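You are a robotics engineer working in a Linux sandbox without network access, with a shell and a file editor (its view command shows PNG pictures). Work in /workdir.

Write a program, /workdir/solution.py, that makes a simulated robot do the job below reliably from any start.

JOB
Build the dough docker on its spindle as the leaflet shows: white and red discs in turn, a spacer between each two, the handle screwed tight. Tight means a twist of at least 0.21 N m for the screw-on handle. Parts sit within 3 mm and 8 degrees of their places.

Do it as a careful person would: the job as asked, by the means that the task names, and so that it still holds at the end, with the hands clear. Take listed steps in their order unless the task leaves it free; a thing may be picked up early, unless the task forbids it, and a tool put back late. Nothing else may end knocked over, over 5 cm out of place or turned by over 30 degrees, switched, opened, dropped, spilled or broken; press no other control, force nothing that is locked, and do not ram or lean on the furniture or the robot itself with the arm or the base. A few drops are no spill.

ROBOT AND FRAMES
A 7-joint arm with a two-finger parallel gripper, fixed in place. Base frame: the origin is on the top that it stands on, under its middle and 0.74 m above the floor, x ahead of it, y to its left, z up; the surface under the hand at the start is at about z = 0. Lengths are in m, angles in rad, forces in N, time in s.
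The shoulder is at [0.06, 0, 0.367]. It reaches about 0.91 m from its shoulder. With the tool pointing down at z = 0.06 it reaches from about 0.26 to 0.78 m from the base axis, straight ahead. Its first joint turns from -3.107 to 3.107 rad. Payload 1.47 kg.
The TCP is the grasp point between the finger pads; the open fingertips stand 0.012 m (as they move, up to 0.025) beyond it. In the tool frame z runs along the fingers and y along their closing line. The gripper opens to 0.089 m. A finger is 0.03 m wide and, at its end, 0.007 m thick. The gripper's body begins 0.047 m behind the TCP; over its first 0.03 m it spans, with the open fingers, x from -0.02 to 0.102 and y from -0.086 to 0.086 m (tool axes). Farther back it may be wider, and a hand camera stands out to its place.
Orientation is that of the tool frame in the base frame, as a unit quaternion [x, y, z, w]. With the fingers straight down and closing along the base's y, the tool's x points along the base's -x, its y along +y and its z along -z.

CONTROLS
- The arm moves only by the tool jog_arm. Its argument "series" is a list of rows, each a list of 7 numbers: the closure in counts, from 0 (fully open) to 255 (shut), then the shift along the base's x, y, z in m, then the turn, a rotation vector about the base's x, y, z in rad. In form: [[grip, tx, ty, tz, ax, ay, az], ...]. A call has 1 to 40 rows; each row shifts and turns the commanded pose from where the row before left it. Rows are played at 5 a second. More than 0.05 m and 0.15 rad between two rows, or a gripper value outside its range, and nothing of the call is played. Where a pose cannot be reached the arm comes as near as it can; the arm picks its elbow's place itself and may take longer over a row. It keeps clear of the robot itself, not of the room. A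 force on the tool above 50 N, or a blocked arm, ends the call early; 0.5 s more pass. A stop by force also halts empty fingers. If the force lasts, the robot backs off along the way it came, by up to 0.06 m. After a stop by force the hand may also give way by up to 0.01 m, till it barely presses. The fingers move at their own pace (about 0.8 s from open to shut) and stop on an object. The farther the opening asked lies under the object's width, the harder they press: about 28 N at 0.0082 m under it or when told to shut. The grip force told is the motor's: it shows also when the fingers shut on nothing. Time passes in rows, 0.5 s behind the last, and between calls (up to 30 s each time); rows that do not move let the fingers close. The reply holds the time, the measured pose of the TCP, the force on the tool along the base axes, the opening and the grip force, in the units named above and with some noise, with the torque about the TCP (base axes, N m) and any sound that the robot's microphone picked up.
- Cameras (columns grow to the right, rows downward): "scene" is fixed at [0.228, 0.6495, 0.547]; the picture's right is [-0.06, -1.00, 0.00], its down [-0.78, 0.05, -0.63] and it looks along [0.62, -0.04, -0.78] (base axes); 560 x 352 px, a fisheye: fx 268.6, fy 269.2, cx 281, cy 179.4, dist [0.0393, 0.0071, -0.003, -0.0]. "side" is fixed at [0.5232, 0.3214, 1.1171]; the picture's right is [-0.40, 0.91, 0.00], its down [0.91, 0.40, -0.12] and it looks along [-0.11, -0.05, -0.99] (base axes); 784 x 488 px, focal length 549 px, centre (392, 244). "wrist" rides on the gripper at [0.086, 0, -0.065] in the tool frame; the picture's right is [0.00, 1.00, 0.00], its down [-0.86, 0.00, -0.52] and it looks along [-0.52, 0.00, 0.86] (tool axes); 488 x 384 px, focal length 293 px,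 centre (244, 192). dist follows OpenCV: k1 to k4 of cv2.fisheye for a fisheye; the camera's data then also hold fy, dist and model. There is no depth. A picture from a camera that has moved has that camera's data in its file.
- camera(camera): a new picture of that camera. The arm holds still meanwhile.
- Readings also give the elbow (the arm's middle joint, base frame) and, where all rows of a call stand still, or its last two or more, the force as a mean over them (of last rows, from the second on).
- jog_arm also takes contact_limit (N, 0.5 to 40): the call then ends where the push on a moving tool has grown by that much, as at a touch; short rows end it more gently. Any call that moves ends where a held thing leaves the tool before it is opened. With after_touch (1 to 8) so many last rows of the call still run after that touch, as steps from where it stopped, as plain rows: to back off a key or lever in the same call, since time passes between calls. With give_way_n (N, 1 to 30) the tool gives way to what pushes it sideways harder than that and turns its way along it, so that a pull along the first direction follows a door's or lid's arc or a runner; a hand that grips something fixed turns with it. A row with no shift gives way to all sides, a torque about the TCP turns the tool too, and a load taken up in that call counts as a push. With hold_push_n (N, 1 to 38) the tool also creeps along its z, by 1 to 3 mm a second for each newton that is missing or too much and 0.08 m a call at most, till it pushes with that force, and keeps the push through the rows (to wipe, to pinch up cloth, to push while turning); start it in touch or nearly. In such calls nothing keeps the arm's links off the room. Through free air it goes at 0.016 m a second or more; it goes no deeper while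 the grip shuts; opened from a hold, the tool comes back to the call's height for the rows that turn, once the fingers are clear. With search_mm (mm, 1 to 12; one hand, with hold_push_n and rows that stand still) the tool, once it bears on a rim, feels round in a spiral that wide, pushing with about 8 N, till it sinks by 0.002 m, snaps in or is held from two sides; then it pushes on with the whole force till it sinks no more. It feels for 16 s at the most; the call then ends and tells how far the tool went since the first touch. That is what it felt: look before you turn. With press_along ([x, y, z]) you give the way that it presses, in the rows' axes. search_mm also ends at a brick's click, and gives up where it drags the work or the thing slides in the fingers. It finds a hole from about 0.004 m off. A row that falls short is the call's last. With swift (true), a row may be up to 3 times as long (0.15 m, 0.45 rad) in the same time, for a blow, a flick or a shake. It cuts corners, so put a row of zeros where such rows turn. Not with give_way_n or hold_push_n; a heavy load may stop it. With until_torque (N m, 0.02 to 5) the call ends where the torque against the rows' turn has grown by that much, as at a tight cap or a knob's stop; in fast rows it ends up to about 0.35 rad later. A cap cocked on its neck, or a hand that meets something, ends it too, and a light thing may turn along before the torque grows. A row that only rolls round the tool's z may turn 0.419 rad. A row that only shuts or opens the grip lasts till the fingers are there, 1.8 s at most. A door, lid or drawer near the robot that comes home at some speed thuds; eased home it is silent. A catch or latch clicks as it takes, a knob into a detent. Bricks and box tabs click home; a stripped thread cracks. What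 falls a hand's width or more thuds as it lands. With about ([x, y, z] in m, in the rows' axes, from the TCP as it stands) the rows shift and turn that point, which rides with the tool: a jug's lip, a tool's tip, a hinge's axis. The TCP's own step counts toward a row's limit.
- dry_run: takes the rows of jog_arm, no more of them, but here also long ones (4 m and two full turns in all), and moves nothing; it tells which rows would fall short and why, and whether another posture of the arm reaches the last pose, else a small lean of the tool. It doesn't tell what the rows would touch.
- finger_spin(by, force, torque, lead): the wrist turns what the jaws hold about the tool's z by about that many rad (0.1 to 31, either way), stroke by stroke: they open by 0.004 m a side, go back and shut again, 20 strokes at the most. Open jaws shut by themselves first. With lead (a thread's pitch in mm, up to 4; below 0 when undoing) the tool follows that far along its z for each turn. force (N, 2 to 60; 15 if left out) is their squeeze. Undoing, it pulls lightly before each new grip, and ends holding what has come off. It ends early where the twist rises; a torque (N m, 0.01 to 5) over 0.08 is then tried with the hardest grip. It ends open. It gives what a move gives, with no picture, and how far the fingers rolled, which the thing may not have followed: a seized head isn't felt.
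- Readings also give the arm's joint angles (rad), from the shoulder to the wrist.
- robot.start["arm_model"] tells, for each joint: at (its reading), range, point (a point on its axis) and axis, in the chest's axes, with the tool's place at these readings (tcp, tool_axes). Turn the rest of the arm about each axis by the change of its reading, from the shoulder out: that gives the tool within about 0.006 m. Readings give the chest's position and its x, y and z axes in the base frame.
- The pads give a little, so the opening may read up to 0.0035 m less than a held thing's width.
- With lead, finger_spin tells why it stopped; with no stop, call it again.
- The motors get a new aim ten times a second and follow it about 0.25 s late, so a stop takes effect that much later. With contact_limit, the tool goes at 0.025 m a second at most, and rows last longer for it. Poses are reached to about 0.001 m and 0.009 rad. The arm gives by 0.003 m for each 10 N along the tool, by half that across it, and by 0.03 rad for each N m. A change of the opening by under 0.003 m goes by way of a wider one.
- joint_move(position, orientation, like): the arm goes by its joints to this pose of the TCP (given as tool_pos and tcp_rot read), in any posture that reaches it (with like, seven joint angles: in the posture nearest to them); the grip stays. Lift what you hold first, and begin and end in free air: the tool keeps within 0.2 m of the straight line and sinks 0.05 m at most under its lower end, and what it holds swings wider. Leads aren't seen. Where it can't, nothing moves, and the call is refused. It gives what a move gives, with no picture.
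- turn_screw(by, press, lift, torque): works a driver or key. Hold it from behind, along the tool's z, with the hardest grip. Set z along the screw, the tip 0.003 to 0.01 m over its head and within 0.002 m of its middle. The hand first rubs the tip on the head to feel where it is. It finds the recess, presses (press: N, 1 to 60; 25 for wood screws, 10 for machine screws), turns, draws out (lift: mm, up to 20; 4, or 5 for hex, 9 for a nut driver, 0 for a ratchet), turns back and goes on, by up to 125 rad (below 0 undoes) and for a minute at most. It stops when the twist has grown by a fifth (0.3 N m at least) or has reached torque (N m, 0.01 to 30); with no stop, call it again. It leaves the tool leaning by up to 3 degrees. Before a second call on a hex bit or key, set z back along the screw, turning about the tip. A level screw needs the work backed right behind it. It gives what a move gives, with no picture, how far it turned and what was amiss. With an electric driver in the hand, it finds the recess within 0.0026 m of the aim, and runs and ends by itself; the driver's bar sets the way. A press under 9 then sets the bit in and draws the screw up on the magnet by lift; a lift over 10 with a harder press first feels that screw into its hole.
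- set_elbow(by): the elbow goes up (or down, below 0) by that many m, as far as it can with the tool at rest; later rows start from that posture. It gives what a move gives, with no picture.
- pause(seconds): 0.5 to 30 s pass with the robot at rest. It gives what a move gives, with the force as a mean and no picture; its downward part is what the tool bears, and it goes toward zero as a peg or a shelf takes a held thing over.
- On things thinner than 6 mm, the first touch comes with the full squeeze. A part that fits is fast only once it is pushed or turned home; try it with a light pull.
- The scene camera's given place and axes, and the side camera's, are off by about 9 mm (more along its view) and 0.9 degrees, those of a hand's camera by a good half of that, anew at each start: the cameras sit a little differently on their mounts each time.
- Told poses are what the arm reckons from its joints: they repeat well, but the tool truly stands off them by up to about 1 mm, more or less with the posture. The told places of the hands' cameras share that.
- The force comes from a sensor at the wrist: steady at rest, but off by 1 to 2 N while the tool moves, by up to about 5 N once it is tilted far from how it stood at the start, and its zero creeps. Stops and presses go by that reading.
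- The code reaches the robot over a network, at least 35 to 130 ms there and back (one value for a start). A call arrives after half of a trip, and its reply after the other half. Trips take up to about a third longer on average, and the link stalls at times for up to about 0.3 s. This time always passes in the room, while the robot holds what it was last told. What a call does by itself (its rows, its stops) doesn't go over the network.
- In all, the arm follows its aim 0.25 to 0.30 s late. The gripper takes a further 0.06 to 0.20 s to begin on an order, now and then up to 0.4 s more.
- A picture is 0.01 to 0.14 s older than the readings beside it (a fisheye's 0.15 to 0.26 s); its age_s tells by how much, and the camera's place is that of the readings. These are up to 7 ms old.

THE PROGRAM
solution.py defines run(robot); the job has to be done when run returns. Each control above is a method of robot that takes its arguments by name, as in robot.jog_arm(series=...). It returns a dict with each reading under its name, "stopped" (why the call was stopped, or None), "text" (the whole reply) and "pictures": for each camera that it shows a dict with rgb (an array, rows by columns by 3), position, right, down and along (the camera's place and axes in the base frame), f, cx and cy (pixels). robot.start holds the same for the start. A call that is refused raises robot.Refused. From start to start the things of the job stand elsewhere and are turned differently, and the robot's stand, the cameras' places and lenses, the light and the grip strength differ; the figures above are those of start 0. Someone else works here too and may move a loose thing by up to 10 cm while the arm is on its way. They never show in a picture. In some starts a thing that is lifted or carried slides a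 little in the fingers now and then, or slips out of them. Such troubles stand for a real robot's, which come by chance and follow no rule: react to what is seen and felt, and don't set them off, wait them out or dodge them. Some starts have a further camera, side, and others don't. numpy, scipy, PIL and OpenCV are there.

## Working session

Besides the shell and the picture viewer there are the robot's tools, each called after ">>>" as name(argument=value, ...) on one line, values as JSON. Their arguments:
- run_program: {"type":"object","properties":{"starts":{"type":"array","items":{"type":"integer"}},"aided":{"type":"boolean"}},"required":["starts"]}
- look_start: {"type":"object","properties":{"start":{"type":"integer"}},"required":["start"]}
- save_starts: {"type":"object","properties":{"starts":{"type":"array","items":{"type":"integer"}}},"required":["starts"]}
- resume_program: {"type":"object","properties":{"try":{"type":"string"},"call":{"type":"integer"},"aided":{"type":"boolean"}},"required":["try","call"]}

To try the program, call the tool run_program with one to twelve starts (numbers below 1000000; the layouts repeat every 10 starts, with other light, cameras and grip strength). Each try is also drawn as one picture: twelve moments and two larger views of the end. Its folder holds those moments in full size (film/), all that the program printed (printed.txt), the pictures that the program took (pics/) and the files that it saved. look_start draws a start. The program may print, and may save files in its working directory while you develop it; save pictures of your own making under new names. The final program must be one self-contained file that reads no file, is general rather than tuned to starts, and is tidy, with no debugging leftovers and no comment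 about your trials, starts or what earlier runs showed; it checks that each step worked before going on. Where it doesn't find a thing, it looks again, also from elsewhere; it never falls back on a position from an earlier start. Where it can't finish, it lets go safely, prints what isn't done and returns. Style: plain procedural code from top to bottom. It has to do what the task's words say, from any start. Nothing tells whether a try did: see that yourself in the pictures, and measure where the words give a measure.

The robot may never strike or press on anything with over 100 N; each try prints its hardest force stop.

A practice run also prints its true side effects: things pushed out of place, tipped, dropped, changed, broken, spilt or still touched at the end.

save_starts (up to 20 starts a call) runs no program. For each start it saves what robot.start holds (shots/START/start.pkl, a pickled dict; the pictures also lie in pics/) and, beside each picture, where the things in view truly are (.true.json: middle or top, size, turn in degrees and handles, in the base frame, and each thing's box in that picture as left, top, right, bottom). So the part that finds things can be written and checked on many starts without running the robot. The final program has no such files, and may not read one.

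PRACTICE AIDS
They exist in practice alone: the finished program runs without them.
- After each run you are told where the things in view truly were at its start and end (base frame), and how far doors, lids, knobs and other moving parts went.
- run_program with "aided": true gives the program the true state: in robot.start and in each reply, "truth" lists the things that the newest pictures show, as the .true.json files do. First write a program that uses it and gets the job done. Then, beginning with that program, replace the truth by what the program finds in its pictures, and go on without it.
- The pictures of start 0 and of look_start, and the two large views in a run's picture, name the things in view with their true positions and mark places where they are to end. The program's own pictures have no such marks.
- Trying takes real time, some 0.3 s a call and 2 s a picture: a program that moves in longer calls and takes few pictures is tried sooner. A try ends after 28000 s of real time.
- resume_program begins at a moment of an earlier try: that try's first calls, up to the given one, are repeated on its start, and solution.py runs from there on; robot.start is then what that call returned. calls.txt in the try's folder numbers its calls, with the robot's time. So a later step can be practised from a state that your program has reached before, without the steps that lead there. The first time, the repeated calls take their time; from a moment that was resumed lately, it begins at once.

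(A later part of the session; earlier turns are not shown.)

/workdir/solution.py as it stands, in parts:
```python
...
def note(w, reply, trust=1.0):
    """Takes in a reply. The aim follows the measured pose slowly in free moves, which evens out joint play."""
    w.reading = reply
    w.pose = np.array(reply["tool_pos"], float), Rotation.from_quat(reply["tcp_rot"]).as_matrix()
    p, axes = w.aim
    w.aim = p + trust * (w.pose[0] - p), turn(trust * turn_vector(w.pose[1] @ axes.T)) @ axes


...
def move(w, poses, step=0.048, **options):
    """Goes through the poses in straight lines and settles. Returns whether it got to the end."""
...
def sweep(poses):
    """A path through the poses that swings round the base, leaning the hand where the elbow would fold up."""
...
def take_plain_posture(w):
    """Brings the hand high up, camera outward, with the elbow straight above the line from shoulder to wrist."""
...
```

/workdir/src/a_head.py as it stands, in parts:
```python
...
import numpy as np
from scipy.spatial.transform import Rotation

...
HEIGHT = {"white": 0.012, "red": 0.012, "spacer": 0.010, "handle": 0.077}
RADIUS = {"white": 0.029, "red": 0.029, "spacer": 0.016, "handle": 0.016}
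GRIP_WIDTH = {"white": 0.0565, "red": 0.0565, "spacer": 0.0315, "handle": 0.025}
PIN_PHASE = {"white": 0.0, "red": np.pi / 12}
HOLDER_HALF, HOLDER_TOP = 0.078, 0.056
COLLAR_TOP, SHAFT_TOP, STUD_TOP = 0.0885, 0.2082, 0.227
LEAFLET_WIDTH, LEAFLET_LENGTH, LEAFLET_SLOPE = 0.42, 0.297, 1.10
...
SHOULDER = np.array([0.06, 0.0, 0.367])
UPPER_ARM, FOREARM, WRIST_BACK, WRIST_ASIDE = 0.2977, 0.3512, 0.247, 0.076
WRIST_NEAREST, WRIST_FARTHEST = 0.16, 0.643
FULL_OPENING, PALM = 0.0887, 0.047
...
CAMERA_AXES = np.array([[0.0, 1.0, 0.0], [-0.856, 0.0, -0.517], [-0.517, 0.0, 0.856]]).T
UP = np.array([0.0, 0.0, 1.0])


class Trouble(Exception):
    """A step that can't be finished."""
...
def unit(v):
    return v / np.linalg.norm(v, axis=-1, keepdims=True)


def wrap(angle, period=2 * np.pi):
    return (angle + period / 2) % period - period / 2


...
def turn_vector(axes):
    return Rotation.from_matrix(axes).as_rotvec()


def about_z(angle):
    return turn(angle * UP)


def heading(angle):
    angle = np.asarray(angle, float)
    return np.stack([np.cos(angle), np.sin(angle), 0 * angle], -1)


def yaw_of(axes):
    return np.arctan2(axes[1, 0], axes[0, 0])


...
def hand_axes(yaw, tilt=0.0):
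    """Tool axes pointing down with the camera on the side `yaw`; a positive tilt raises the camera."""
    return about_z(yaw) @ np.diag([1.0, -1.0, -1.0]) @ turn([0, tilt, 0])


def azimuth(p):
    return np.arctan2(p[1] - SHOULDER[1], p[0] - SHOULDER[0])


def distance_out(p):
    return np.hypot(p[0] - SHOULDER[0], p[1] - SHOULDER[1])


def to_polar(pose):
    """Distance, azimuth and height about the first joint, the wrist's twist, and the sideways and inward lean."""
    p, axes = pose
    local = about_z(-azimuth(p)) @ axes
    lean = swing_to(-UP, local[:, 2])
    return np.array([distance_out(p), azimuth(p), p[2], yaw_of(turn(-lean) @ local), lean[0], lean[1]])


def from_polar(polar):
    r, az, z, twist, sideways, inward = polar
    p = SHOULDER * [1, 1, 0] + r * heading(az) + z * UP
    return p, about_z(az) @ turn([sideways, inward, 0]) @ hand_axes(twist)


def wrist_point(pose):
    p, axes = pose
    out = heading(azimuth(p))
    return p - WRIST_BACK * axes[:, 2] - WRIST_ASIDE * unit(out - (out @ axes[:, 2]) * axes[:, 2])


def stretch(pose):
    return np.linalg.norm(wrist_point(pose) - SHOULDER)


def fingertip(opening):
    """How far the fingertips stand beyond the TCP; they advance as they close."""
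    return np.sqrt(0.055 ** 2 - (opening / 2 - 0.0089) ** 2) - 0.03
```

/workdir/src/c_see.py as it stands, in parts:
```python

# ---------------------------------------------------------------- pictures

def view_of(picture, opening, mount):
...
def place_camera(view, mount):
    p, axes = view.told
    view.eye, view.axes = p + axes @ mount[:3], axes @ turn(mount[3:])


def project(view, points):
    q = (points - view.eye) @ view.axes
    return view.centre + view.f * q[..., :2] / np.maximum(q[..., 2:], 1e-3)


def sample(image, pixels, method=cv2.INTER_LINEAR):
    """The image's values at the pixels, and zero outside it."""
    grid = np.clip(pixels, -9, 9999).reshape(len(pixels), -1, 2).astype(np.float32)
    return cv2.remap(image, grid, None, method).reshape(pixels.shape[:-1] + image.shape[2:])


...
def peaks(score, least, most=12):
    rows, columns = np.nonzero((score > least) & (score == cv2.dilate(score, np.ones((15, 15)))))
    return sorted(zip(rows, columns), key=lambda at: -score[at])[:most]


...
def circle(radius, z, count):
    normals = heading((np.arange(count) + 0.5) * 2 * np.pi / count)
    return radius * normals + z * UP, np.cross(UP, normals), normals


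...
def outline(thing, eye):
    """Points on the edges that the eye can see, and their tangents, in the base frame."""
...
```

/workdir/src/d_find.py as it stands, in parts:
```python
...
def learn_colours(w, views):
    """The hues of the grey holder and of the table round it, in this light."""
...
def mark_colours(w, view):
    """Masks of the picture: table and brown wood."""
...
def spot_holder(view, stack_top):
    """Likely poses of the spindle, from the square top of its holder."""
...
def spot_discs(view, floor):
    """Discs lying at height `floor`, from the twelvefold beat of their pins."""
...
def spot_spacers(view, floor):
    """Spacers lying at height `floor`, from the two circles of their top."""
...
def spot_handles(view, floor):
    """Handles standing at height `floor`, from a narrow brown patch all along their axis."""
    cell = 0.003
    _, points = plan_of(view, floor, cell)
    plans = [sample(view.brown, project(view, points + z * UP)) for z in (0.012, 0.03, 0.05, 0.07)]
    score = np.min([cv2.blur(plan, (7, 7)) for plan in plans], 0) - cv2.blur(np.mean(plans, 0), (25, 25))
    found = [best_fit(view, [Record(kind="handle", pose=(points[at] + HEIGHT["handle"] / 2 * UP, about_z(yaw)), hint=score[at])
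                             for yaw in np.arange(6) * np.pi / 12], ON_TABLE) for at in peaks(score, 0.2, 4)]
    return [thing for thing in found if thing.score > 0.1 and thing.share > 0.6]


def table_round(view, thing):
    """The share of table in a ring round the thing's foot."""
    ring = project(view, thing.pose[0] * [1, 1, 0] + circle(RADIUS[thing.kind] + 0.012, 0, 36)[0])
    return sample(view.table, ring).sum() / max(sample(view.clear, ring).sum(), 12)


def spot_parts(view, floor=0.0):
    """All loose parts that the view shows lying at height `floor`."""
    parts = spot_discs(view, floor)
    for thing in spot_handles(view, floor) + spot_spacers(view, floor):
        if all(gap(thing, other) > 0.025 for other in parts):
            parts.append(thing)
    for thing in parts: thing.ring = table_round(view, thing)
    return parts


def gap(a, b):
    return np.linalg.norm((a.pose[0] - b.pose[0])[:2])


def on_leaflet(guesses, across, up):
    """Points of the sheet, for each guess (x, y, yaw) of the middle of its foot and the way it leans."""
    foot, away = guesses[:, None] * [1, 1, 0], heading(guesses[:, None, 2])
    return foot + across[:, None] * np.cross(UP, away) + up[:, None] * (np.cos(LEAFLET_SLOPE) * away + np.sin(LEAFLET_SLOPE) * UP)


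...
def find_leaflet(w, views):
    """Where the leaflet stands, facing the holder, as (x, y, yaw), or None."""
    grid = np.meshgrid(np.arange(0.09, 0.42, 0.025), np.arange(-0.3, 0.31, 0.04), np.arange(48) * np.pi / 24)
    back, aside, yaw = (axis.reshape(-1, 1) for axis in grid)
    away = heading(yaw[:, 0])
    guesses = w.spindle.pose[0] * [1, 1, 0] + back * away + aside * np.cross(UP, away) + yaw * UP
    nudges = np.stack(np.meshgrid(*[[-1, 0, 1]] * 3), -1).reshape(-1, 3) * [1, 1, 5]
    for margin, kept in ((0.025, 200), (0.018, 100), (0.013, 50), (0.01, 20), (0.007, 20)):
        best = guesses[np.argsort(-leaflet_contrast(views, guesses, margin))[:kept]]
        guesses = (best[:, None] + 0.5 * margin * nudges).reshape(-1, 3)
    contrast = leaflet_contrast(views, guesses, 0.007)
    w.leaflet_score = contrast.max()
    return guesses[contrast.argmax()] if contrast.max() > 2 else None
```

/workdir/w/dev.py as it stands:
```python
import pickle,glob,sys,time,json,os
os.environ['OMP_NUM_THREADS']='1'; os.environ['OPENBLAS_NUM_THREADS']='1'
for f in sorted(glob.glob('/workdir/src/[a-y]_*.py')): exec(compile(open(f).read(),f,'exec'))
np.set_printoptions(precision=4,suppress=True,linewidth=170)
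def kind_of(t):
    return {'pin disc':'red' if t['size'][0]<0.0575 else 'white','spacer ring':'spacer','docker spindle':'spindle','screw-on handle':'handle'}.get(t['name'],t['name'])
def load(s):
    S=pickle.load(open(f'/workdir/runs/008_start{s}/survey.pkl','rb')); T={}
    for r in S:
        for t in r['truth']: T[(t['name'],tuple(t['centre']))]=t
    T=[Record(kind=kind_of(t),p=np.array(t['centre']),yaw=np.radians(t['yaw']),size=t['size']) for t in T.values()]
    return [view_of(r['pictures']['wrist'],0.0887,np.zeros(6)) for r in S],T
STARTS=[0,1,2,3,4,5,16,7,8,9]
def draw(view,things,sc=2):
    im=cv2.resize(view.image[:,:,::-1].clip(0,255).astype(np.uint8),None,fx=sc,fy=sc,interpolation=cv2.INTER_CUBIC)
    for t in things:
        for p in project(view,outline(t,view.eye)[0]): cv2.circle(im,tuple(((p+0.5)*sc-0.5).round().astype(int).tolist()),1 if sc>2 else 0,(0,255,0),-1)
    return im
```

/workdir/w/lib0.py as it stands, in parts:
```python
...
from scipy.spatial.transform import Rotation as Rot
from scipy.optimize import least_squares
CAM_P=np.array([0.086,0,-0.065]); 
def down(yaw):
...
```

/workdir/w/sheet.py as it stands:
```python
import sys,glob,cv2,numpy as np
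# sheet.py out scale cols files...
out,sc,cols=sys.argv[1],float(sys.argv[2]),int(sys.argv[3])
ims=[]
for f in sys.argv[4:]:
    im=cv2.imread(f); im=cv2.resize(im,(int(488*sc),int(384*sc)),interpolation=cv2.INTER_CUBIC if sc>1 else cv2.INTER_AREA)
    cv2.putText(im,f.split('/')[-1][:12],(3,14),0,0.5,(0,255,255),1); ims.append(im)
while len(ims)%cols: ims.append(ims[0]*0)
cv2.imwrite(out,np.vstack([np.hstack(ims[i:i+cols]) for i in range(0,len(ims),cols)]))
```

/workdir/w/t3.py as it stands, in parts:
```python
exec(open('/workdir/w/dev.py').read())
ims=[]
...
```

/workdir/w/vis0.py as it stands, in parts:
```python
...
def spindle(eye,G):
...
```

```bash
cd /workdir; python - <<'E'
s=open('src/d_find.py').read()
s=s.replace(", hint=score[at])",")").replace("    w.leaflet_score = contrast.max()\n","")
s=s.replace("for at in peaks(score, 0.2, 4)]\n    return [thing for thing in found if thing.score > 0.1 and thing.share > 0.6]","for at in peaks(score, 0.35, 4)]\n    return [thing for thing in found if thing.score > 0.4 and thing.share > 0.6]")
i=s.index('def spot_parts'); j=s.index('def gap')
s=s[:i]+'''def spot_parts(w, view, floor=0.0):
    """All loose parts that the view shows lying at height `floor`."""
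    parts = spot_discs(view, floor)
    for thing in spot_handles(view, floor) + spot_spacers(view, floor):
        if table_round(view, thing) > 0.55 and all(gap(thing, other) > 0.025 for other in parts):
            parts.append(thing)
    return [thing for thing in parts if not hidden_by_leaflet(w, view, thing.pose[0])]


def hidden_by_leaflet(w, view, point):
    """Whether the leaflet stands between the camera and the point, so that what shows there is only print."""
    if w.leaflet is None:
        return False
    corner, side, top = on_leaflet(w.leaflet[None], np.array([0, 1, 0]), np.array([0, 0, 1]))[0]
    across, up, share = np.linalg.lstsq(np.c_[side - corner, top - corner, point - view.eye], point - corner, rcond=None)[0]
    return abs(across) < LEAFLET_WIDTH / 2 and 0 < up < LEAFLET_LENGTH and -0.03 < share < 1


'''+s[j:]
open('src/d_find.py','w').write(s)
E
cat > src/e_plan.py <<'E'


# ---------------------------------------------------------------- keeping clear

def hand_balls(opening):
    """Balls (x, y, z, radius) in the tool frame that cover the fingers, the gripper's body and the camera."""
    tip, half = fingertip(opening), opening / 2
    side = [[x, half + 0.004 + 0.1 * back, tip - back, 0.005 + 0.1 * back]
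            for x in (-0.011, 0, 0.011) for back in (0.005, 0.018, 0.032)]
    side += [[0, half + 0.014, tip - 0.05, 0.017], [0, half + 0.026, -0.055, 0.018], [0, 0.045, -0.085, 0.022],
             [0.004, 0.022, -0.077, 0.028], [0.004, 0.022, -0.115, 0.032]]
    middle = [[-0.042, 0, -0.11, 0.024], [0.094, 0, -0.078, 0.024], [0.066, 0, -0.103, 0.018], [0.038, 0, -0.128, 0.018],
              [0, 0, -0.15, 0.046], [0, 0, -0.2, 0.048], [0, 0, -0.247, 0.055]]
    return np.vstack([side, np.array(side) * [1, -1, 1, 1], middle])


def robot_balls(poses, opening, held=None):
    """The centres and radii of balls that cover the hand, what it holds and the forearm at each of the poses."""
    balls = hand_balls(opening)
    if held:
        ends = (-0.024, 0, 0.024) if held.kind == "handle" else (0,)
        rim = [held.pose[0] + held.pose[1] @ (point + z * UP)
               for point in circle(RADIUS[held.kind] - 0.006, 0, 8)[0] for z in ends]
        balls = np.vstack([balls, np.c_[rim, np.full(len(rim), 0.014 if held.kind == "handle" else 0.006)]])
    centres = []
    for p, axes in poses:
        wrist = wrist_point((p, axes))
        span = np.clip(np.linalg.norm(wrist - SHOULDER), 0.06, UPPER_ARM + FOREARM)
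        way, along = unit(wrist - SHOULDER), (span ** 2 + UPPER_ARM ** 2 - FOREARM ** 2) / (2 * span)
        above = np.cross(way, np.cross(UP, heading(azimuth(p))))
        elbow = SHOULDER + along * way + np.sqrt(max(UPPER_ARM ** 2 - along ** 2, 0)) * above
        centres.append(np.vstack([p + balls[:, :3] @ axes.T, np.linspace(wrist, elbow, 6)]))
    return np.array(centres), np.r_[balls[:, 3], np.full(6, 0.05)]


def beyond(*overshoots):
    """The distance from a solid, given how far a point lies outside each of its faces."""
    overshoots = np.array(overshoots)
    return np.linalg.norm(np.maximum(overshoots, 0), axis=0) + np.minimum(overshoots.max(0), 0)


def room_at(w, points, ignore=None):
    """The distance from each point to the nearest known thing on the table, the robot's own plate included."""
    x, y, z = np.moveaxis(points, -1, 0)
    distances = [beyond(abs(x) - 0.14, abs(y - 0.04) - 0.17, z - 0.10)]
    if w.spindle:
        u, v, _ = np.moveaxis((points - w.spindle.pose[0]) @ w.spindle.pose[1], -1, 0)
        distances += [beyond(abs(u) - HOLDER_HALF, abs(v) - HOLDER_HALF, z - HOLDER_TOP),
                      beyond(np.hypot(u, v) - 0.03, z - w.spindle.stack_top), beyond(np.hypot(u, v) - 0.01, z - STUD_TOP)]
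    if w.leaflet is not None:
        u, v, _ = np.moveaxis((points - w.leaflet * [1, 1, 0]) @ about_z(w.leaflet[2]), -1, 0)
        distances.append(beyond(z * np.cos(LEAFLET_SLOPE) - u * np.sin(LEAFLET_SLOPE), abs(v) - LEAFLET_WIDTH / 2,
                                z - LEAFLET_LENGTH * np.sin(LEAFLET_SLOPE), u - 0.2) - 0.005)
    for part in w.parts:
        if part is not ignore:
            p = part.pose[0]
            distances.append(beyond(np.hypot(x - p[0], y - p[1]) - RADIUS[part.kind], z - p[2] - HEIGHT[part.kind] / 2))
    return np.min(distances, 0)


def table_margin(w, points):
    """How far inside the part of the table that was seen bare the points lie, looked at from above."""
    cells = (points[..., :2] - w.map_corner) / MAP_CELL
    return sample(w.table_map, cells)


def clearance(w, poses, opening, held=None, ignore=None):
    """The least room that the robot has at the poses, and how deeply it dips low over ground that wasn't seen bare."""
    centres, radii = robot_balls(poses, opening, held)
    room = room_at(w, centres, ignore) - radii
    room = np.where(radii > 0.015, np.minimum(room, centres[..., 2] - radii), room)
    doubt = np.minimum(radii + 0.01 - table_margin(w, centres), 0.14 + radii - centres[..., 2])
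    return room.min(), max(doubt.max(), 0)


def in_reach(pose, margin=0.0):
    return WRIST_NEAREST + margin <= stretch(pose) <= WRIST_FARTHEST - margin and abs(to_polar(pose)[3]) < 2.6


def playable(w, poses):
    """Whether the arm says that it can follow the poses."""
    poses = poses[::-1][::len(poses) // 40 + 1][::-1]
    rows = [[w.grip, *(b[0] - a[0]).tolist(), *turn_vector(b[1] @ a[1].T).tolist()] for a, b in zip([w.aim] + poses, poses)]
    try:
        return "would fall short" not in w.robot.dry_run(series=rows)
    except w.robot.Refused:
        return False


# ---------------------------------------------------------------- travelling

def raised(pose, z):
    """The pose lifted to at least height z, leaning as far as the arm then needs."""
    polar = to_polar(pose)
    polar[2] = max(polar[2], z)
    while stretch(from_polar(polar)) < WRIST_NEAREST and polar[5] < 0.7:
        polar[5] += 0.02
    while stretch(from_polar(polar)) > WRIST_FARTHEST - 0.005:
        polar[0] -= 0.005
    return from_polar(polar)


def route(w, goal, held=None):
    """The lowest way to the goal that keeps clear of everything."""
    opening = FULL_OPENING * (1 - w.grip / 255) if not held else GRIP_WIDTH[held.kind]
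    needed = min(0.025, clearance(w, [w.aim, goal], opening, held)[0] - 0.003)
    for z in (0.0, 0.14, 0.2, 0.26, 0.3, 0.34, SAFE_HEIGHT):
        vias = [raised(pose, z) for pose in (w.aim, goal) if pose[0][2] < z - 0.005]
        if z == 0 and max(w.aim[0][2], goal[0][2]) > 0.2:
            continue
        path = sweep([w.aim] + vias + [goal])
        room, doubt = clearance(w, path, opening, held)
        if room >= needed and doubt <= clearance(w, [w.aim, goal], opening, held)[1] + 0.01:
            break
    return path


def travel(w, goal, held=None):
    return move(w, route(w, goal, held))


# ---------------------------------------------------------------- choosing a grip

def grip_pose(part, yaw, tilt):
    """Where the hand grips the part: the handle near its top, a flat part with the fingertips just off the ground."""
    p, axes = part.pose[0], hand_axes(yaw, tilt)
    if part.kind == "handle":
        return p + 0.022 * UP, axes
    tip, sine, cosine = fingertip(GRIP_WIDTH[part.kind]), abs(np.sin(tilt)), np.cos(tilt)
    skim = 0.0018 - 0.001 * min(sine / 0.3, 1)
    rise = (0.004 if part.kind == "spacer" else 0.006) - skim
    covered = min(rise * cosine / max(sine, 1e-6), (0.03 - rise * sine) / cosine)
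    ahead = tip * sine - 0.015 * cosine + (covered - rise * sine / cosine) / 2
    height = tip * cosine + 0.015 * sine + skim - HEIGHT[part.kind] / 2
    return p - np.sign(tilt) * ahead * heading(yaw) + height * UP, axes


def backed_off(pose, distance):
    return pose[0] - distance * pose[1][:, 2], pose[1]


def grip_yaws(part):
    """The hand's yaws at which both pads lie flat on the part, or on two of its pins each."""
    if part.kind == "spacer":
        return azimuth(part.pose[0]) + np.arange(24) * np.pi / 12
    if part.kind == "handle":
        return yaw_of(part.pose[1]) + np.arange(4) * np.pi / 2
    return yaw_of(part.pose[1]) + PIN_PHASE[part.kind] + np.pi / 12 + np.arange(12) * np.pi / 6


def opening_for(kind):
    return GRIP_WIDTH[kind] + 0.016


def grip_options(w, part):
    """Ways to grip the part, the best first: upright, with room all round, and well within reach."""
    options = []
    for tilt in (0, 0.1, -0.1, 0.2, -0.2, 0.28, -0.28, 0.36, -0.36, 0.45, -0.45, 0.55, -0.55, 0.7, -0.7, 0.9, -0.9):
        if len(options) >= 6 and sorted(option.cost for option in options)[5] < abs(tilt):
            break
        for yaw in grip_yaws(part):
            pose = grip_pose(part, yaw, tilt)
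            way_in = [backed_off(pose, distance) for distance in (0, 0.02, 0.05, STANDOFF)]
            if not all(in_reach(step, 0.003) for step in way_in):
                continue
            way_in += [raised(way_in[-1], z) for z in (0.15, 0.2, 0.25)]
            room, doubt = clearance(w, way_in, opening_for(part.kind), ignore=part)
            cost = abs(tilt) + 0.02 * abs(to_polar(pose)[3]) + 30 * max(0.014 - room, 0) + 2 * doubt
            cost += 0.5 * (part.kind == "handle" and tilt != 0) + 2 * (room < 0.003)
            if room > -0.003:
                options.append(Record(yaw=yaw, tilt=tilt, pose=pose, room=room, cost=cost))
    return sorted(options, key=lambda option: option.cost)
E
cat > src/f_survey.py <<'E'


# ---------------------------------------------------------------- looking round

def look(w):
    picture = w.robot.camera(camera="wrist")["pictures"]["wrist"]
    view = view_of(picture, w.reading["width"], w.mount)
    if w.grey is not None:
        mark_colours(w, view)
    return view


def overlook(point, z=0.35):
    """A pose high over the table from which the camera looks at the point, straight down if it can."""
    r = np.clip(distance_out(point) - 0.04, 0.34, 0.66)
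    lean = np.clip(np.arctan2(r + 0.04 - distance_out(point), z + 0.1) - 0.54, -0.8, -0.2)
    return from_polar([r, azimuth(point), z, 0, 0, lean])


def look_from(w, pose):
    travel(w, pose)
    return look(w)


def find_spindle(w):
    """Looks for the holder, first from where the hand is and then ever farther round. Returns the view that shows it."""
    az = azimuth(w.aim[0])
    turns = [0, 0, -0.5, 0.5, -1.0, 1.0, -1.5, 1.5, -2.0, 2.0]
    poses = [w.aim] + [from_polar([0.4, az + by, SAFE_HEIGHT, 0, 0, -0.55]) for by in turns[1:] if abs(az + by) < 1.7]
    for pose in poses:
        move(w, sweep([w.aim, pose]))
        view = look(w)
        found = spot_holder(view, w.spindle.stack_top if w.spindle else COLLAR_TOP)
        if found:
            w.spindle = max(found, key=lambda thing: thing.score * thing.share)
            w.spindle.pose = w.spindle.pose[0] * [1, 1, 0], about_z(yaw_of(w.spindle.pose[1]))
            return view
    raise Trouble("the spindle wasn't found")


def ring_of_lookouts(w, radius, phase=0.0):
    centre = w.spindle.pose[0]
    return [overlook(centre + radius * heading(azimuth(centre) + phase + i * np.pi / 3)) for i in range(6)]


def merge(known, sightings, within):
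    """Adds the sightings to the list of things; each replaces what was known of the same thing. Returns their entries."""
    entries = []
    for seen in sightings:
        same = [thing for thing in known if thing.kind == seen.kind and gap(thing, seen) < within]
        entries.append(min(same, key=lambda thing: gap(thing, seen)) if same else Record())
        vars(entries[-1]).update(vars(seen))
        if not same:
            known.append(entries[-1])
    return entries


def landmarks(kind, x, y, z, yaw):
    if kind != "spindle":
        return np.array([[x, y, z]])
    corners = 0.1 * heading(yaw + np.pi / 4 + np.arange(4) * np.pi / 2) + HOLDER_TOP * UP
    return np.vstack([corners, [COLLAR_TOP * UP] * 2, [SHAFT_TOP * UP] * 2]) + [x, y, z]


def calibrate(w, views):
    """Finds how the camera really sits on the hand, so that all views agree on where the spindle and the discs are."""
    things, sightings = [], []
    for view in views:
        seen = spot_discs(view, 0.0) + spot_holder(view, COLLAR_TOP)
        for thing, entry in zip(seen, merge(things, seen, 0.028)):
            yaw = wrap(yaw_of(thing.pose[1]) - yaw_of(w.spindle.pose[1]), np.pi / 2) + yaw_of(w.spindle.pose[1])
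            level = thing.pose[1] @ about_z(-yaw_of(thing.pose[1]))
            pixels = project(view, thing.pose[0] + landmarks(thing.kind, 0, 0, 0, yaw) @ level.T)
            sightings.append((view, [entry is other for other in things].index(True), pixels))
    first = np.array([[*thing.pose[0][:2], HEIGHT.get(thing.kind, 0) / 2, yaw_of(w.spindle.pose[1])] for thing in things])

    def misfit(unknowns):
        mount, places = unknowns[:6], unknowns[6:].reshape(-1, 4)
        for view in views:
            place_camera(view, mount)
        errors = [(project(view, landmarks(things[i].kind, *places[i])) - pixels).ravel() / 0.5
                  for view, i, pixels in sightings]
        return np.concatenate(errors + [mount / np.repeat([0.01, 0.02], 3), ((places - first) / [1, 1, 0.0007, 1]).ravel()])

    unknowns = np.r_[w.mount, first.ravel()]
    for tolerance in (10.0, 1.5):
        unknowns = least_squares(misfit, unknowns, loss="cauchy", f_scale=tolerance, x_scale=0.001, max_nfev=25).x
    w.mount = unknowns[:6]
    left = misfit(unknowns)  #D
    dbg("mount", w.mount * 1000, "sightings", len(sightings), "misfit", np.percentile(abs(left), [50, 90]) * 0.5)  #D
    for view in views:
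        place_camera(view, w.mount)
    for thing, (x, y, z, yaw) in zip(things, unknowns[6:].reshape(-1, 4)):
        if thing.kind == "spindle":
            w.spindle.pose = np.array([x, y, z]), about_z(yaw)


def map_table(w, views):
    """Maps how far each spot lies inside the table that was seen bare, or covered only by the holder and the parts."""
    w.map_corner = w.spindle.pose[0][:2] - 0.8
    x, y = np.meshgrid(*[corner + MAP_CELL * np.arange(int(1.6 / MAP_CELL)) for corner in w.map_corner])
    ground = np.dstack([x, y, 0 * x])
    bare = np.max([sample(cv2.erode(view.table, None), project(view, ground)) for view in views], 0) > 0.9
    known = room_at(w, ground) < 0.02
    open_ground = cv2.morphologyEx((bare | known).astype(np.uint8), cv2.MORPH_CLOSE, np.ones((5, 5)))
    w.table_map = cv2.distanceTransform(open_ground, cv2.DIST_L2, 5) * MAP_CELL


def take_stock(w, view, floor=0.0):
    """Enters the parts that the view shows in the list of loose parts, and returns them."""
    return merge(w.parts, spot_parts(w, view, floor), 0.02)


def survey(w):
    """Finds the spindle, calibrates the camera, and maps the leaflet, the table and the loose parts."""
    views = [find_spindle(w)]
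    centre = w.spindle.pose[0]
    poses = [(centre + 0.33 * UP, hand_axes(azimuth(centre) + twist, 0.2)) for twist in (-1.8, 1.8)]
    for pose in poses + ring_of_lookouts(w, 0.23):
        move(w, sweep([w.aim, pose]))
        views.append(look(w))
    calibrate(w, views)
    calibrate(w, views)
    learn_colours(w, views)
    for view in views:
        mark_colours(w, view)
    w.leaflet = find_leaflet(w, views)
    for view in views:
        take_stock(w, view)
    map_table(w, views)
    dbg("spindle", w.spindle.pose[0], np.degrees(yaw_of(w.spindle.pose[1])), "leaflet", w.leaflet)  #D
    dbg("parts", [(part.kind[:3], part.pose[0][:2].round(3).tolist()) for part in w.parts])  #D
E
python - <<'E'
s=open('/workdir/src/a_head.py').read()
s=s.replace("from scipy.spatial","from scipy.optimize import least_squares\nfrom scipy.spatial")
s=s.replace("UP = np.array([0.0, 0.0, 1.0])\n","UP = np.array([0.0, 0.0, 1.0])\n\nSAFE_HEIGHT, STANDOFF, MAP_CELL = 0.37, 0.085, 0.005\n")
open('/workdir/src/a_head.py','w').write(s)
E
cat > w/harness.py <<'E'


# ---- development harness
import pickle, time
np.set_printoptions(precision=4, suppress=True, linewidth=200)
LOG = []
def dbg(*a):
    with open('dbg.txt', 'a') as f: print(f'[{len(LOG)}]', *a, file=f)
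def keep(name, obj): pickle.dump(obj, open(name + '.pkl', 'wb'))
class Spy:
    def __init__(s, r): s.r = r; s.start = r.start; s.Refused = r.Refused
    def __getattr__(s, name):
        def call(**k):
            rep = getattr(s.r, name)(**k)
            LOG.append((name, k, rep))
            if rep.get('stopped') or 'out of reach' in rep['text'] or 'sound' in rep['text'].lower() or name in ('finger_spin',): dbg('   !', name, rep['text'].replace('\n', ' | ')[:420])
            return rep
        return call
job = run
def run(robot):
    t0 = time.time()
    try: job(Spy(robot))
    finally:
        keep('log', LOG); print('calls', len(LOG), 'real s', round(time.time() - t0), 'clock', [r['clock'] for _, _, r in LOG if 'clock' in r][-1])
E
cat > w/build.sh <<'E'
#!/bin/bash
# build.sh [final | extra files...]
cd /workdir
if [ "$1" = final ]; then cat src/[a-y]_*.py | grep -v '#D$' > solution.py; else cat src/[a-y]_*.py "$@" w/harness.py > solution.py; fi
python -c "import ast;ast.parse(open('/workdir/solution.py').read())"
E
chmod +x w/build.sh
cat > w/e7.py <<'E'
def new_state(robot):
    w = Record(robot=robot, aim=(np.zeros(3), np.eye(3)), grip=0, mount=np.zeros(6), grey=None, spindle=None, leaflet=None, parts=[])
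    note(w, robot.start); return w
def run(robot):
    w = new_state(robot)
    take_plain_posture(w); survey(w)
    keep('state', {k: v for k, v in vars(w).items() if k != 'robot'})
    for part in w.parts:
        o = grip_options(w, part)
        ok = [playable(w, route(w, backed_off(x.pose, STANDOFF)) + [x.pose]) for x in o[:2]]
        dbg(part.kind, part.pose[0], 'r', round(distance_out(part.pose[0]), 3), len(o), ok, [(round(float(to_polar(x.pose)[3]), 2), x.tilt, round(float(x.room), 3), round(float(x.cost), 2)) for x in o[:2]])
E
w/build.sh w/e7.py
```

```text
(no output)
```

>>> run_program(starts=[1,9], aided=true)

```text
start 1: the program ran to its end; ended at 50 s after 44 calls; force stops 0; side effects: none; picture: runs/009_start1/film.png
truly, at the start (base frame, m): pin disc middle [0.36, -0.349, 0.006], turned 155.0 degrees; spacer ring middle [0.186, -0.24, 0.005], turned 168.0 degrees; pin disc middle [0.331, -0.494, 0.006], turned 137.0 degrees; spacer ring middle [0.159, -0.149, 0.005], turned 114.0 degrees; pin disc middle [0.28, -0.604, 0.006], turned 152.0 degrees; spacer ring middle [0.245, -0.159, 0.005], turned 106.0 degrees; pin disc middle [0.484, -0.479, 0.006], turned -148.0 degrees; spacer ring middle [0.085, -0.335, 0.005], turned 153.0 degrees; pin disc middle [0.374, -0.576, 0.006], turned -120.0 degrees; spacer ring middle [0.0, -0.267, 0.005], turned 160.0 degrees; pin disc middle [0.389, -0.733, 0.006], turned -81.0 degrees; screw-on handle middle [-0.002, -0.363, 0.039], turned 168.0 degrees; docker spindle middle [0.212, -0.396, 0.12], turned 135.0 degrees; granite holder middle [0.212, -0.396, 0.028], turned 135.0 degrees; leaflet middle [-0.067, -0.54, 0.133], turned 137.0 degrees
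truly, at the end (base frame, m): pin disc middle [0.36, -0.349, 0.006], turned 155.0 degrees; spacer ring middle [0.186, -0.24, 0.005], turned 168.0 degrees; pin disc middle [0.331, -0.494, 0.006], turned 137.0 degrees; spacer ring middle [0.159, -0.149, 0.005], turned 114.0 degrees; pin disc middle [0.28, -0.604, 0.006], turned 152.0 degrees; spacer ring middle [0.245, -0.159, 0.005], turned 106.0 degrees; pin disc middle [0.484, -0.479, 0.006], turned -148.0 degrees; spacer ring middle [0.085, -0.335, 0.005], turned 153.0 degrees; pin disc middle [0.374, -0.576, 0.006], turned -120.0 degrees; spacer ring middle [0.0, -0.267, 0.005], turned 160.0 degrees; pin disc middle [0.389, -0.733, 0.006], turned -81.0 degrees; screw-on handle middle [-0.002, -0.363, 0.039], turned 168.0 degrees; leaflet middle [-0.067, -0.54, 0.133], turned 137.0 degrees; docker spindle middle [0.212, -0.396, 0.12], turned 135.0 degrees; granite holder middle [0.212, -0.396, 0.028], turned 135.0 degrees
calls 44 real s 73 clock 31.7

start 9: the program ran to its end; ended at 49 s after 41 calls; force stops 0; side effects: none; picture: runs/009_start9/film.png
truly, at the start (base frame, m): pin disc middle [0.288, 0.27, 0.006], turned 97.0 degrees; spacer ring middle [0.4, 0.495, 0.005], turned 56.0 degrees; pin disc middle [0.123, 0.27, 0.006], turned 114.0 degrees; spacer ring middle [0.348, 0.625, 0.005], turned 94.0 degrees; pin disc middle [0.175, 0.175, 0.006], turned 136.0 degrees; spacer ring middle [0.345, 0.723, 0.005], turned 101.0 degrees; pin disc middle [0.387, 0.188, 0.006], turned -168.0 degrees; spacer ring middle [0.098, 0.436, 0.005], turned 87.0 degrees; pin disc middle [0.271, 0.113, 0.006], turned 153.0 degrees; spacer ring middle [0.219, 0.586, 0.005], turned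 96.0 degrees; pin disc middle [0.155, 0.084, 0.006], turned -177.0 degrees; screw-on handle middle [0.18, 0.709, 0.039], turned 117.0 degrees; docker spindle middle [0.22, 0.42, 0.12], turned 90.0 degrees; granite holder middle [0.22, 0.42, 0.028], turned 90.0 degrees
truly, at the end (base frame, m): pin disc middle [0.288, 0.27, 0.006], turned 97.0 degrees; spacer ring middle [0.4, 0.495, 0.005], turned 56.0 degrees; pin disc middle [0.123, 0.27, 0.006], turned 114.0 degrees; spacer ring middle [0.348, 0.625, 0.005], turned 94.0 degrees; pin disc middle [0.175, 0.175, 0.006], turned 136.0 degrees; spacer ring middle [0.345, 0.723, 0.005], turned 101.0 degrees; pin disc middle [0.387, 0.188, 0.006], turned -168.0 degrees; spacer ring middle [0.098, 0.436, 0.005], turned 87.0 degrees; pin disc middle [0.271, 0.113, 0.006], turned 153.0 degrees; spacer ring middle [0.219, 0.586, 0.005], turned 96.0 degrees; pin disc middle [0.155, 0.084, 0.006], turned -177.0 degrees; screw-on handle middle [0.18, 0.709, 0.039], turned 117.0 degrees; docker spindle middle [0.22, 0.42, 0.12], turned 90.0 degrees; granite holder middle [0.22, 0.42, 0.028], turned 90.0 degrees
calls 41 real s 71 clock 30.3
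```

```bash
cd /workdir; ls runs/009_start1; cat runs/009_start1/dbg.txt runs/009_start9/dbg.txt | cut -c1-400
```

```text
calls.txt
dbg.txt
film
film.png
log.pkl
pics
printed.txt
solution.py
state.pkl
[20] mount [ 0.5722 -2.7228 16.7016  1.3362  8.5109  1.1179] sightings 36 misfit [0.121  0.3767]
[20] mount [ 0.6325 -2.6091 16.6393  1.4081  8.307   1.3119] sightings 37 misfit [0.1248 0.4999]
[20] spindle [ 0.2119 -0.3959 -0.0001] 45.01229845118278 leaflet [-0.0018 -0.4677  3.9645]
[20] parts [('whi', [0.36, -0.349]), ('red', [0.331, -0.494]), ('red', [0.484, -0.479]), ('han', [-0.002, -0.362]), ('spa', [0.154, -0.154]), ('spa', [0.0, -0.267]), ('spa', [0.186, -0.243]), ('spa', [0.244, -0.164]), ('spa', [0.084, -0.341]), ('whi', [0.281, -0.604]), ('whi', [0.375, -0.576]), ('red', [0.39, -0.733])]
[22] white [ 0.3602 -0.3486  0.0056] r 0.46 9 [True, True] [(-0.89, 0, 0.015, 0.02), (-1.41, 0, 0.021, 0.03)]
[24] red [ 0.3312 -0.4942  0.0057] r 0.564 10 [True, True] [(-0.21, 0, 0.033, 0.0), (0.31, 0, 0.038, 0.01)]
[26] red [ 0.4838 -0.4794  0.0053] r 0.64 10 [True, True] [(-0.16, 0, 0.038, 0.0), (0.36, 0, 0.038, 0.01)]
[28] handle [-0.002  -0.3621  0.0387] r 0.367 35 [True, True] [(0.01, 0, 0.033, 0.0), (-1.56, 0, 0.053, 0.03)]
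[30] spacer [ 0.1542 -0.1542  0.0048] r 0.181 17 [True, True] [(0.0, -0.2, 0.019, 0.2), (0.27, -0.2, 0.016, 0.21)]
[32] spacer [ 0.0001 -0.2667  0.005 ] r 0.273 19 [True, True] [(-0.26, 0, 0.014, 0.01), (-0.52, 0, 0.034, 0.01)]
[34] spacer [ 0.1861 -0.2425  0.0049] r 0.273 17 [True, True] [(0.0, 0, 0.021, 0.0), (0.26, 0, 0.025, 0.01)]
[36] spacer [ 0.2437 -0.1645  0.0048] r 0.247 19 [True, True] [(-0.79, 0, 0.036, 0.05), (0.26, 0, 0.036, 0.05)]
[38] spacer [ 0.0844 -0.3411  0.0048] r 0.342 43 [True, True] [(-2.09, 0, 0.022, 0.04), (-2.36, 0, 0.022, 0.05)]
[40] white [ 0.2812 -0.6044  0.0057] r 0.644 10 [True, True] [(-0.06, 0, 0.023, 0.0), (0.47, 0, 0.024, 0.01)]
[42] white [ 0.3752 -0.5755  0.0057] r 0.656 10 [True, True] [(-0.24, 0, 0.023, 0.0), (0.28, 0, 0.023, 0.01)]
[44] red [ 0.3901 -0.7333  0.0055] r 0.804 4 [True, True] [(-0.28, 0.55, 0.022, 0.56), (0.25, 0.55, 0.013, 0.59)]
[19] mount [-1.0389 -1.6816 -1.6336  5.2358 -0.9261 -6.0369] sightings 30 misfit [0.0943 0.4027]
[19] mount [-1.0871 -1.6261 -1.6727  5.4166 -0.7816 -6.1102] sightings 30 misfit [0.0974 0.3614]
[19] spindle [0.2201 0.4209 0.    ] 0.17071683360739448 leaflet [0.0461 0.4744 3.1241]
[19] parts [('whi', [0.288, 0.27]), ('whi', [0.176, 0.176]), ('whi', [0.272, 0.114]), ('red', [0.388, 0.188]), ('spa', [0.224, 0.584]), ('spa', [0.35, 0.622]), ('spa', [0.401, 0.495]), ('spa', [0.103, 0.433]), ('red', [0.124, 0.271]), ('spa', [0.347, 0.719]), ('han', [0.18, 0.711])]
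[21] white [0.2881 0.2703 0.0056] r 0.354 10 [True, True] [(0.04, 0, 0.023, 0.0), (0.57, 0, 0.021, 0.01)]
[23] white [0.1758 0.1757 0.0059] r 0.21 19 [True, True] [(-0.96, -0.2, 0.018, 0.24), (-0.97, -0.28, 0.016, 0.31)]
[25] white [0.2716 0.1141 0.0055] r 0.24 10 [True, True] [(-0.18, 0, 0.038, 0.0), (0.35, 0, 0.036, 0.01)]
[27] red [0.3881 0.1881 0.0056] r 0.378 10 [True, True] [(1.77, 0, 0.038, 0.04), (0.72, 0, 0.038, 0.04)]
[29] spacer [0.2236 0.584  0.0047] r 0.606 19 [True, True] [(0.0, 0, 0.036, 0.0), (0.26, 0, 0.024, 0.01)]
[31] spacer [0.3495 0.6223 0.0048] r 0.686 19 [True, True] [(0.0, 0, 0.036, 0.0), (0.26, 0, 0.036, 0.01)]
[33] spacer [0.401  0.4949 0.0052] r 0.601 19 [True, True] [(0.26, 0, 0.037, 0.04), (1.31, 0, 0.037, 0.04)]
[35] spacer [0.1029 0.4328 0.0047] r 0.435 49 [True, True] [(-1.05, 0, 0.007, 0.24), (-1.05, 0.1, 0.009, 0.27)]
[37] red [0.1237 0.2713 0.0055] r 0.279 16 [True, True] [(0.13, 0, 0.014, 0.0), (-0.39, 0, 0.019, 0.01)]
[39] spacer [0.3469 0.719  0.0047] r 0.774 8 [True, True] [(0.0, 0.36, 0.021, 0.36), (0.26, 0.36, 0.022, 0.37)]
[41] handle [0.1803 0.7105 0.0385] r 0.721 28 [True, True] [(0.64, 0.1, 0.07, 0.61), (-0.93, 0.1, 0.07, 0.62)]
```

```bash
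cd /workdir; cat >> w/dev.py <<'E'
def dbg(*a): print(*a)
def replay(d,mount=None):
    L=pickle.load(open(f'/workdir/runs/{d}/log.pkl','rb')); w=Record(**pickle.load(open(f'/workdir/runs/{d}/state.pkl','rb'))); V={}; width=0.0887
    for i,(n,k,r) in enumerate(L):
        width=r.get('width',width)
        if n=='camera':
            v=view_of(r['pictures']['wrist'],width,w.mount); mark_colours(w,v); v.truth=r.get('truth',[]); v.width=width; V[i+1]=v
    return w,V,L
def crop(view,things,p,half=40,sc=4,gain=None):
    c=project(view,p); im=cv2.getRectSubPix(view.image[:,:,::-1].copy(),(2*half,2*half),tuple(c.tolist()))
    im=im*(gain or 230/np.percentile(im,99)); im=cv2.resize(im,None,fx=sc,fy=sc,interpolation=cv2.INTER_CUBIC).clip(0,255).astype(np.uint8)
    for t,col in zip(things,[(0,255,0),(0,0,255),(255,128,0)]*9):
        for q in project(view,outline(t,view.eye)[0]): cv2.circle(im,tuple(((q-c+half)*sc-0.5).round().astype(int).tolist()),1,col,-1)
    return im
def tile(ims,cols,out='/workdir/w/a.png'):
    ims=list(ims)
    while len(ims)%cols: ims.append(ims[0]*0)
    cv2.imwrite(out,np.vstack([np.hstack(ims[i:i+cols]) for i in range(0,len(ims),cols)]))
E
cat > w/t4.py <<'E'
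exec(open('/workdir/w/dev.py').read())
ims=[]
for d in ['009_start1','009_start9']:
    w,V,L=replay(d)
    for i,v in list(V.items())[::2]:
        for f in spot_spacers(v,0):
            T=[np.array(t['centre']) for t in v.truth if t['name']=='spacer ring']
            if not T: continue
            t=min(T,key=lambda t:np.linalg.norm(t-f.pose[0]))
            if np.linalg.norm(t-f.pose[0])<0.02: ims.append(crop(v,[f],f.pose[0],22,5))
tile(ims[:32],8)
E
python w/t4.py; python w/sheet.py w/b.png 0.7 5 runs/009_start9/pics/*wrist.png
```

```text
(no output)
```

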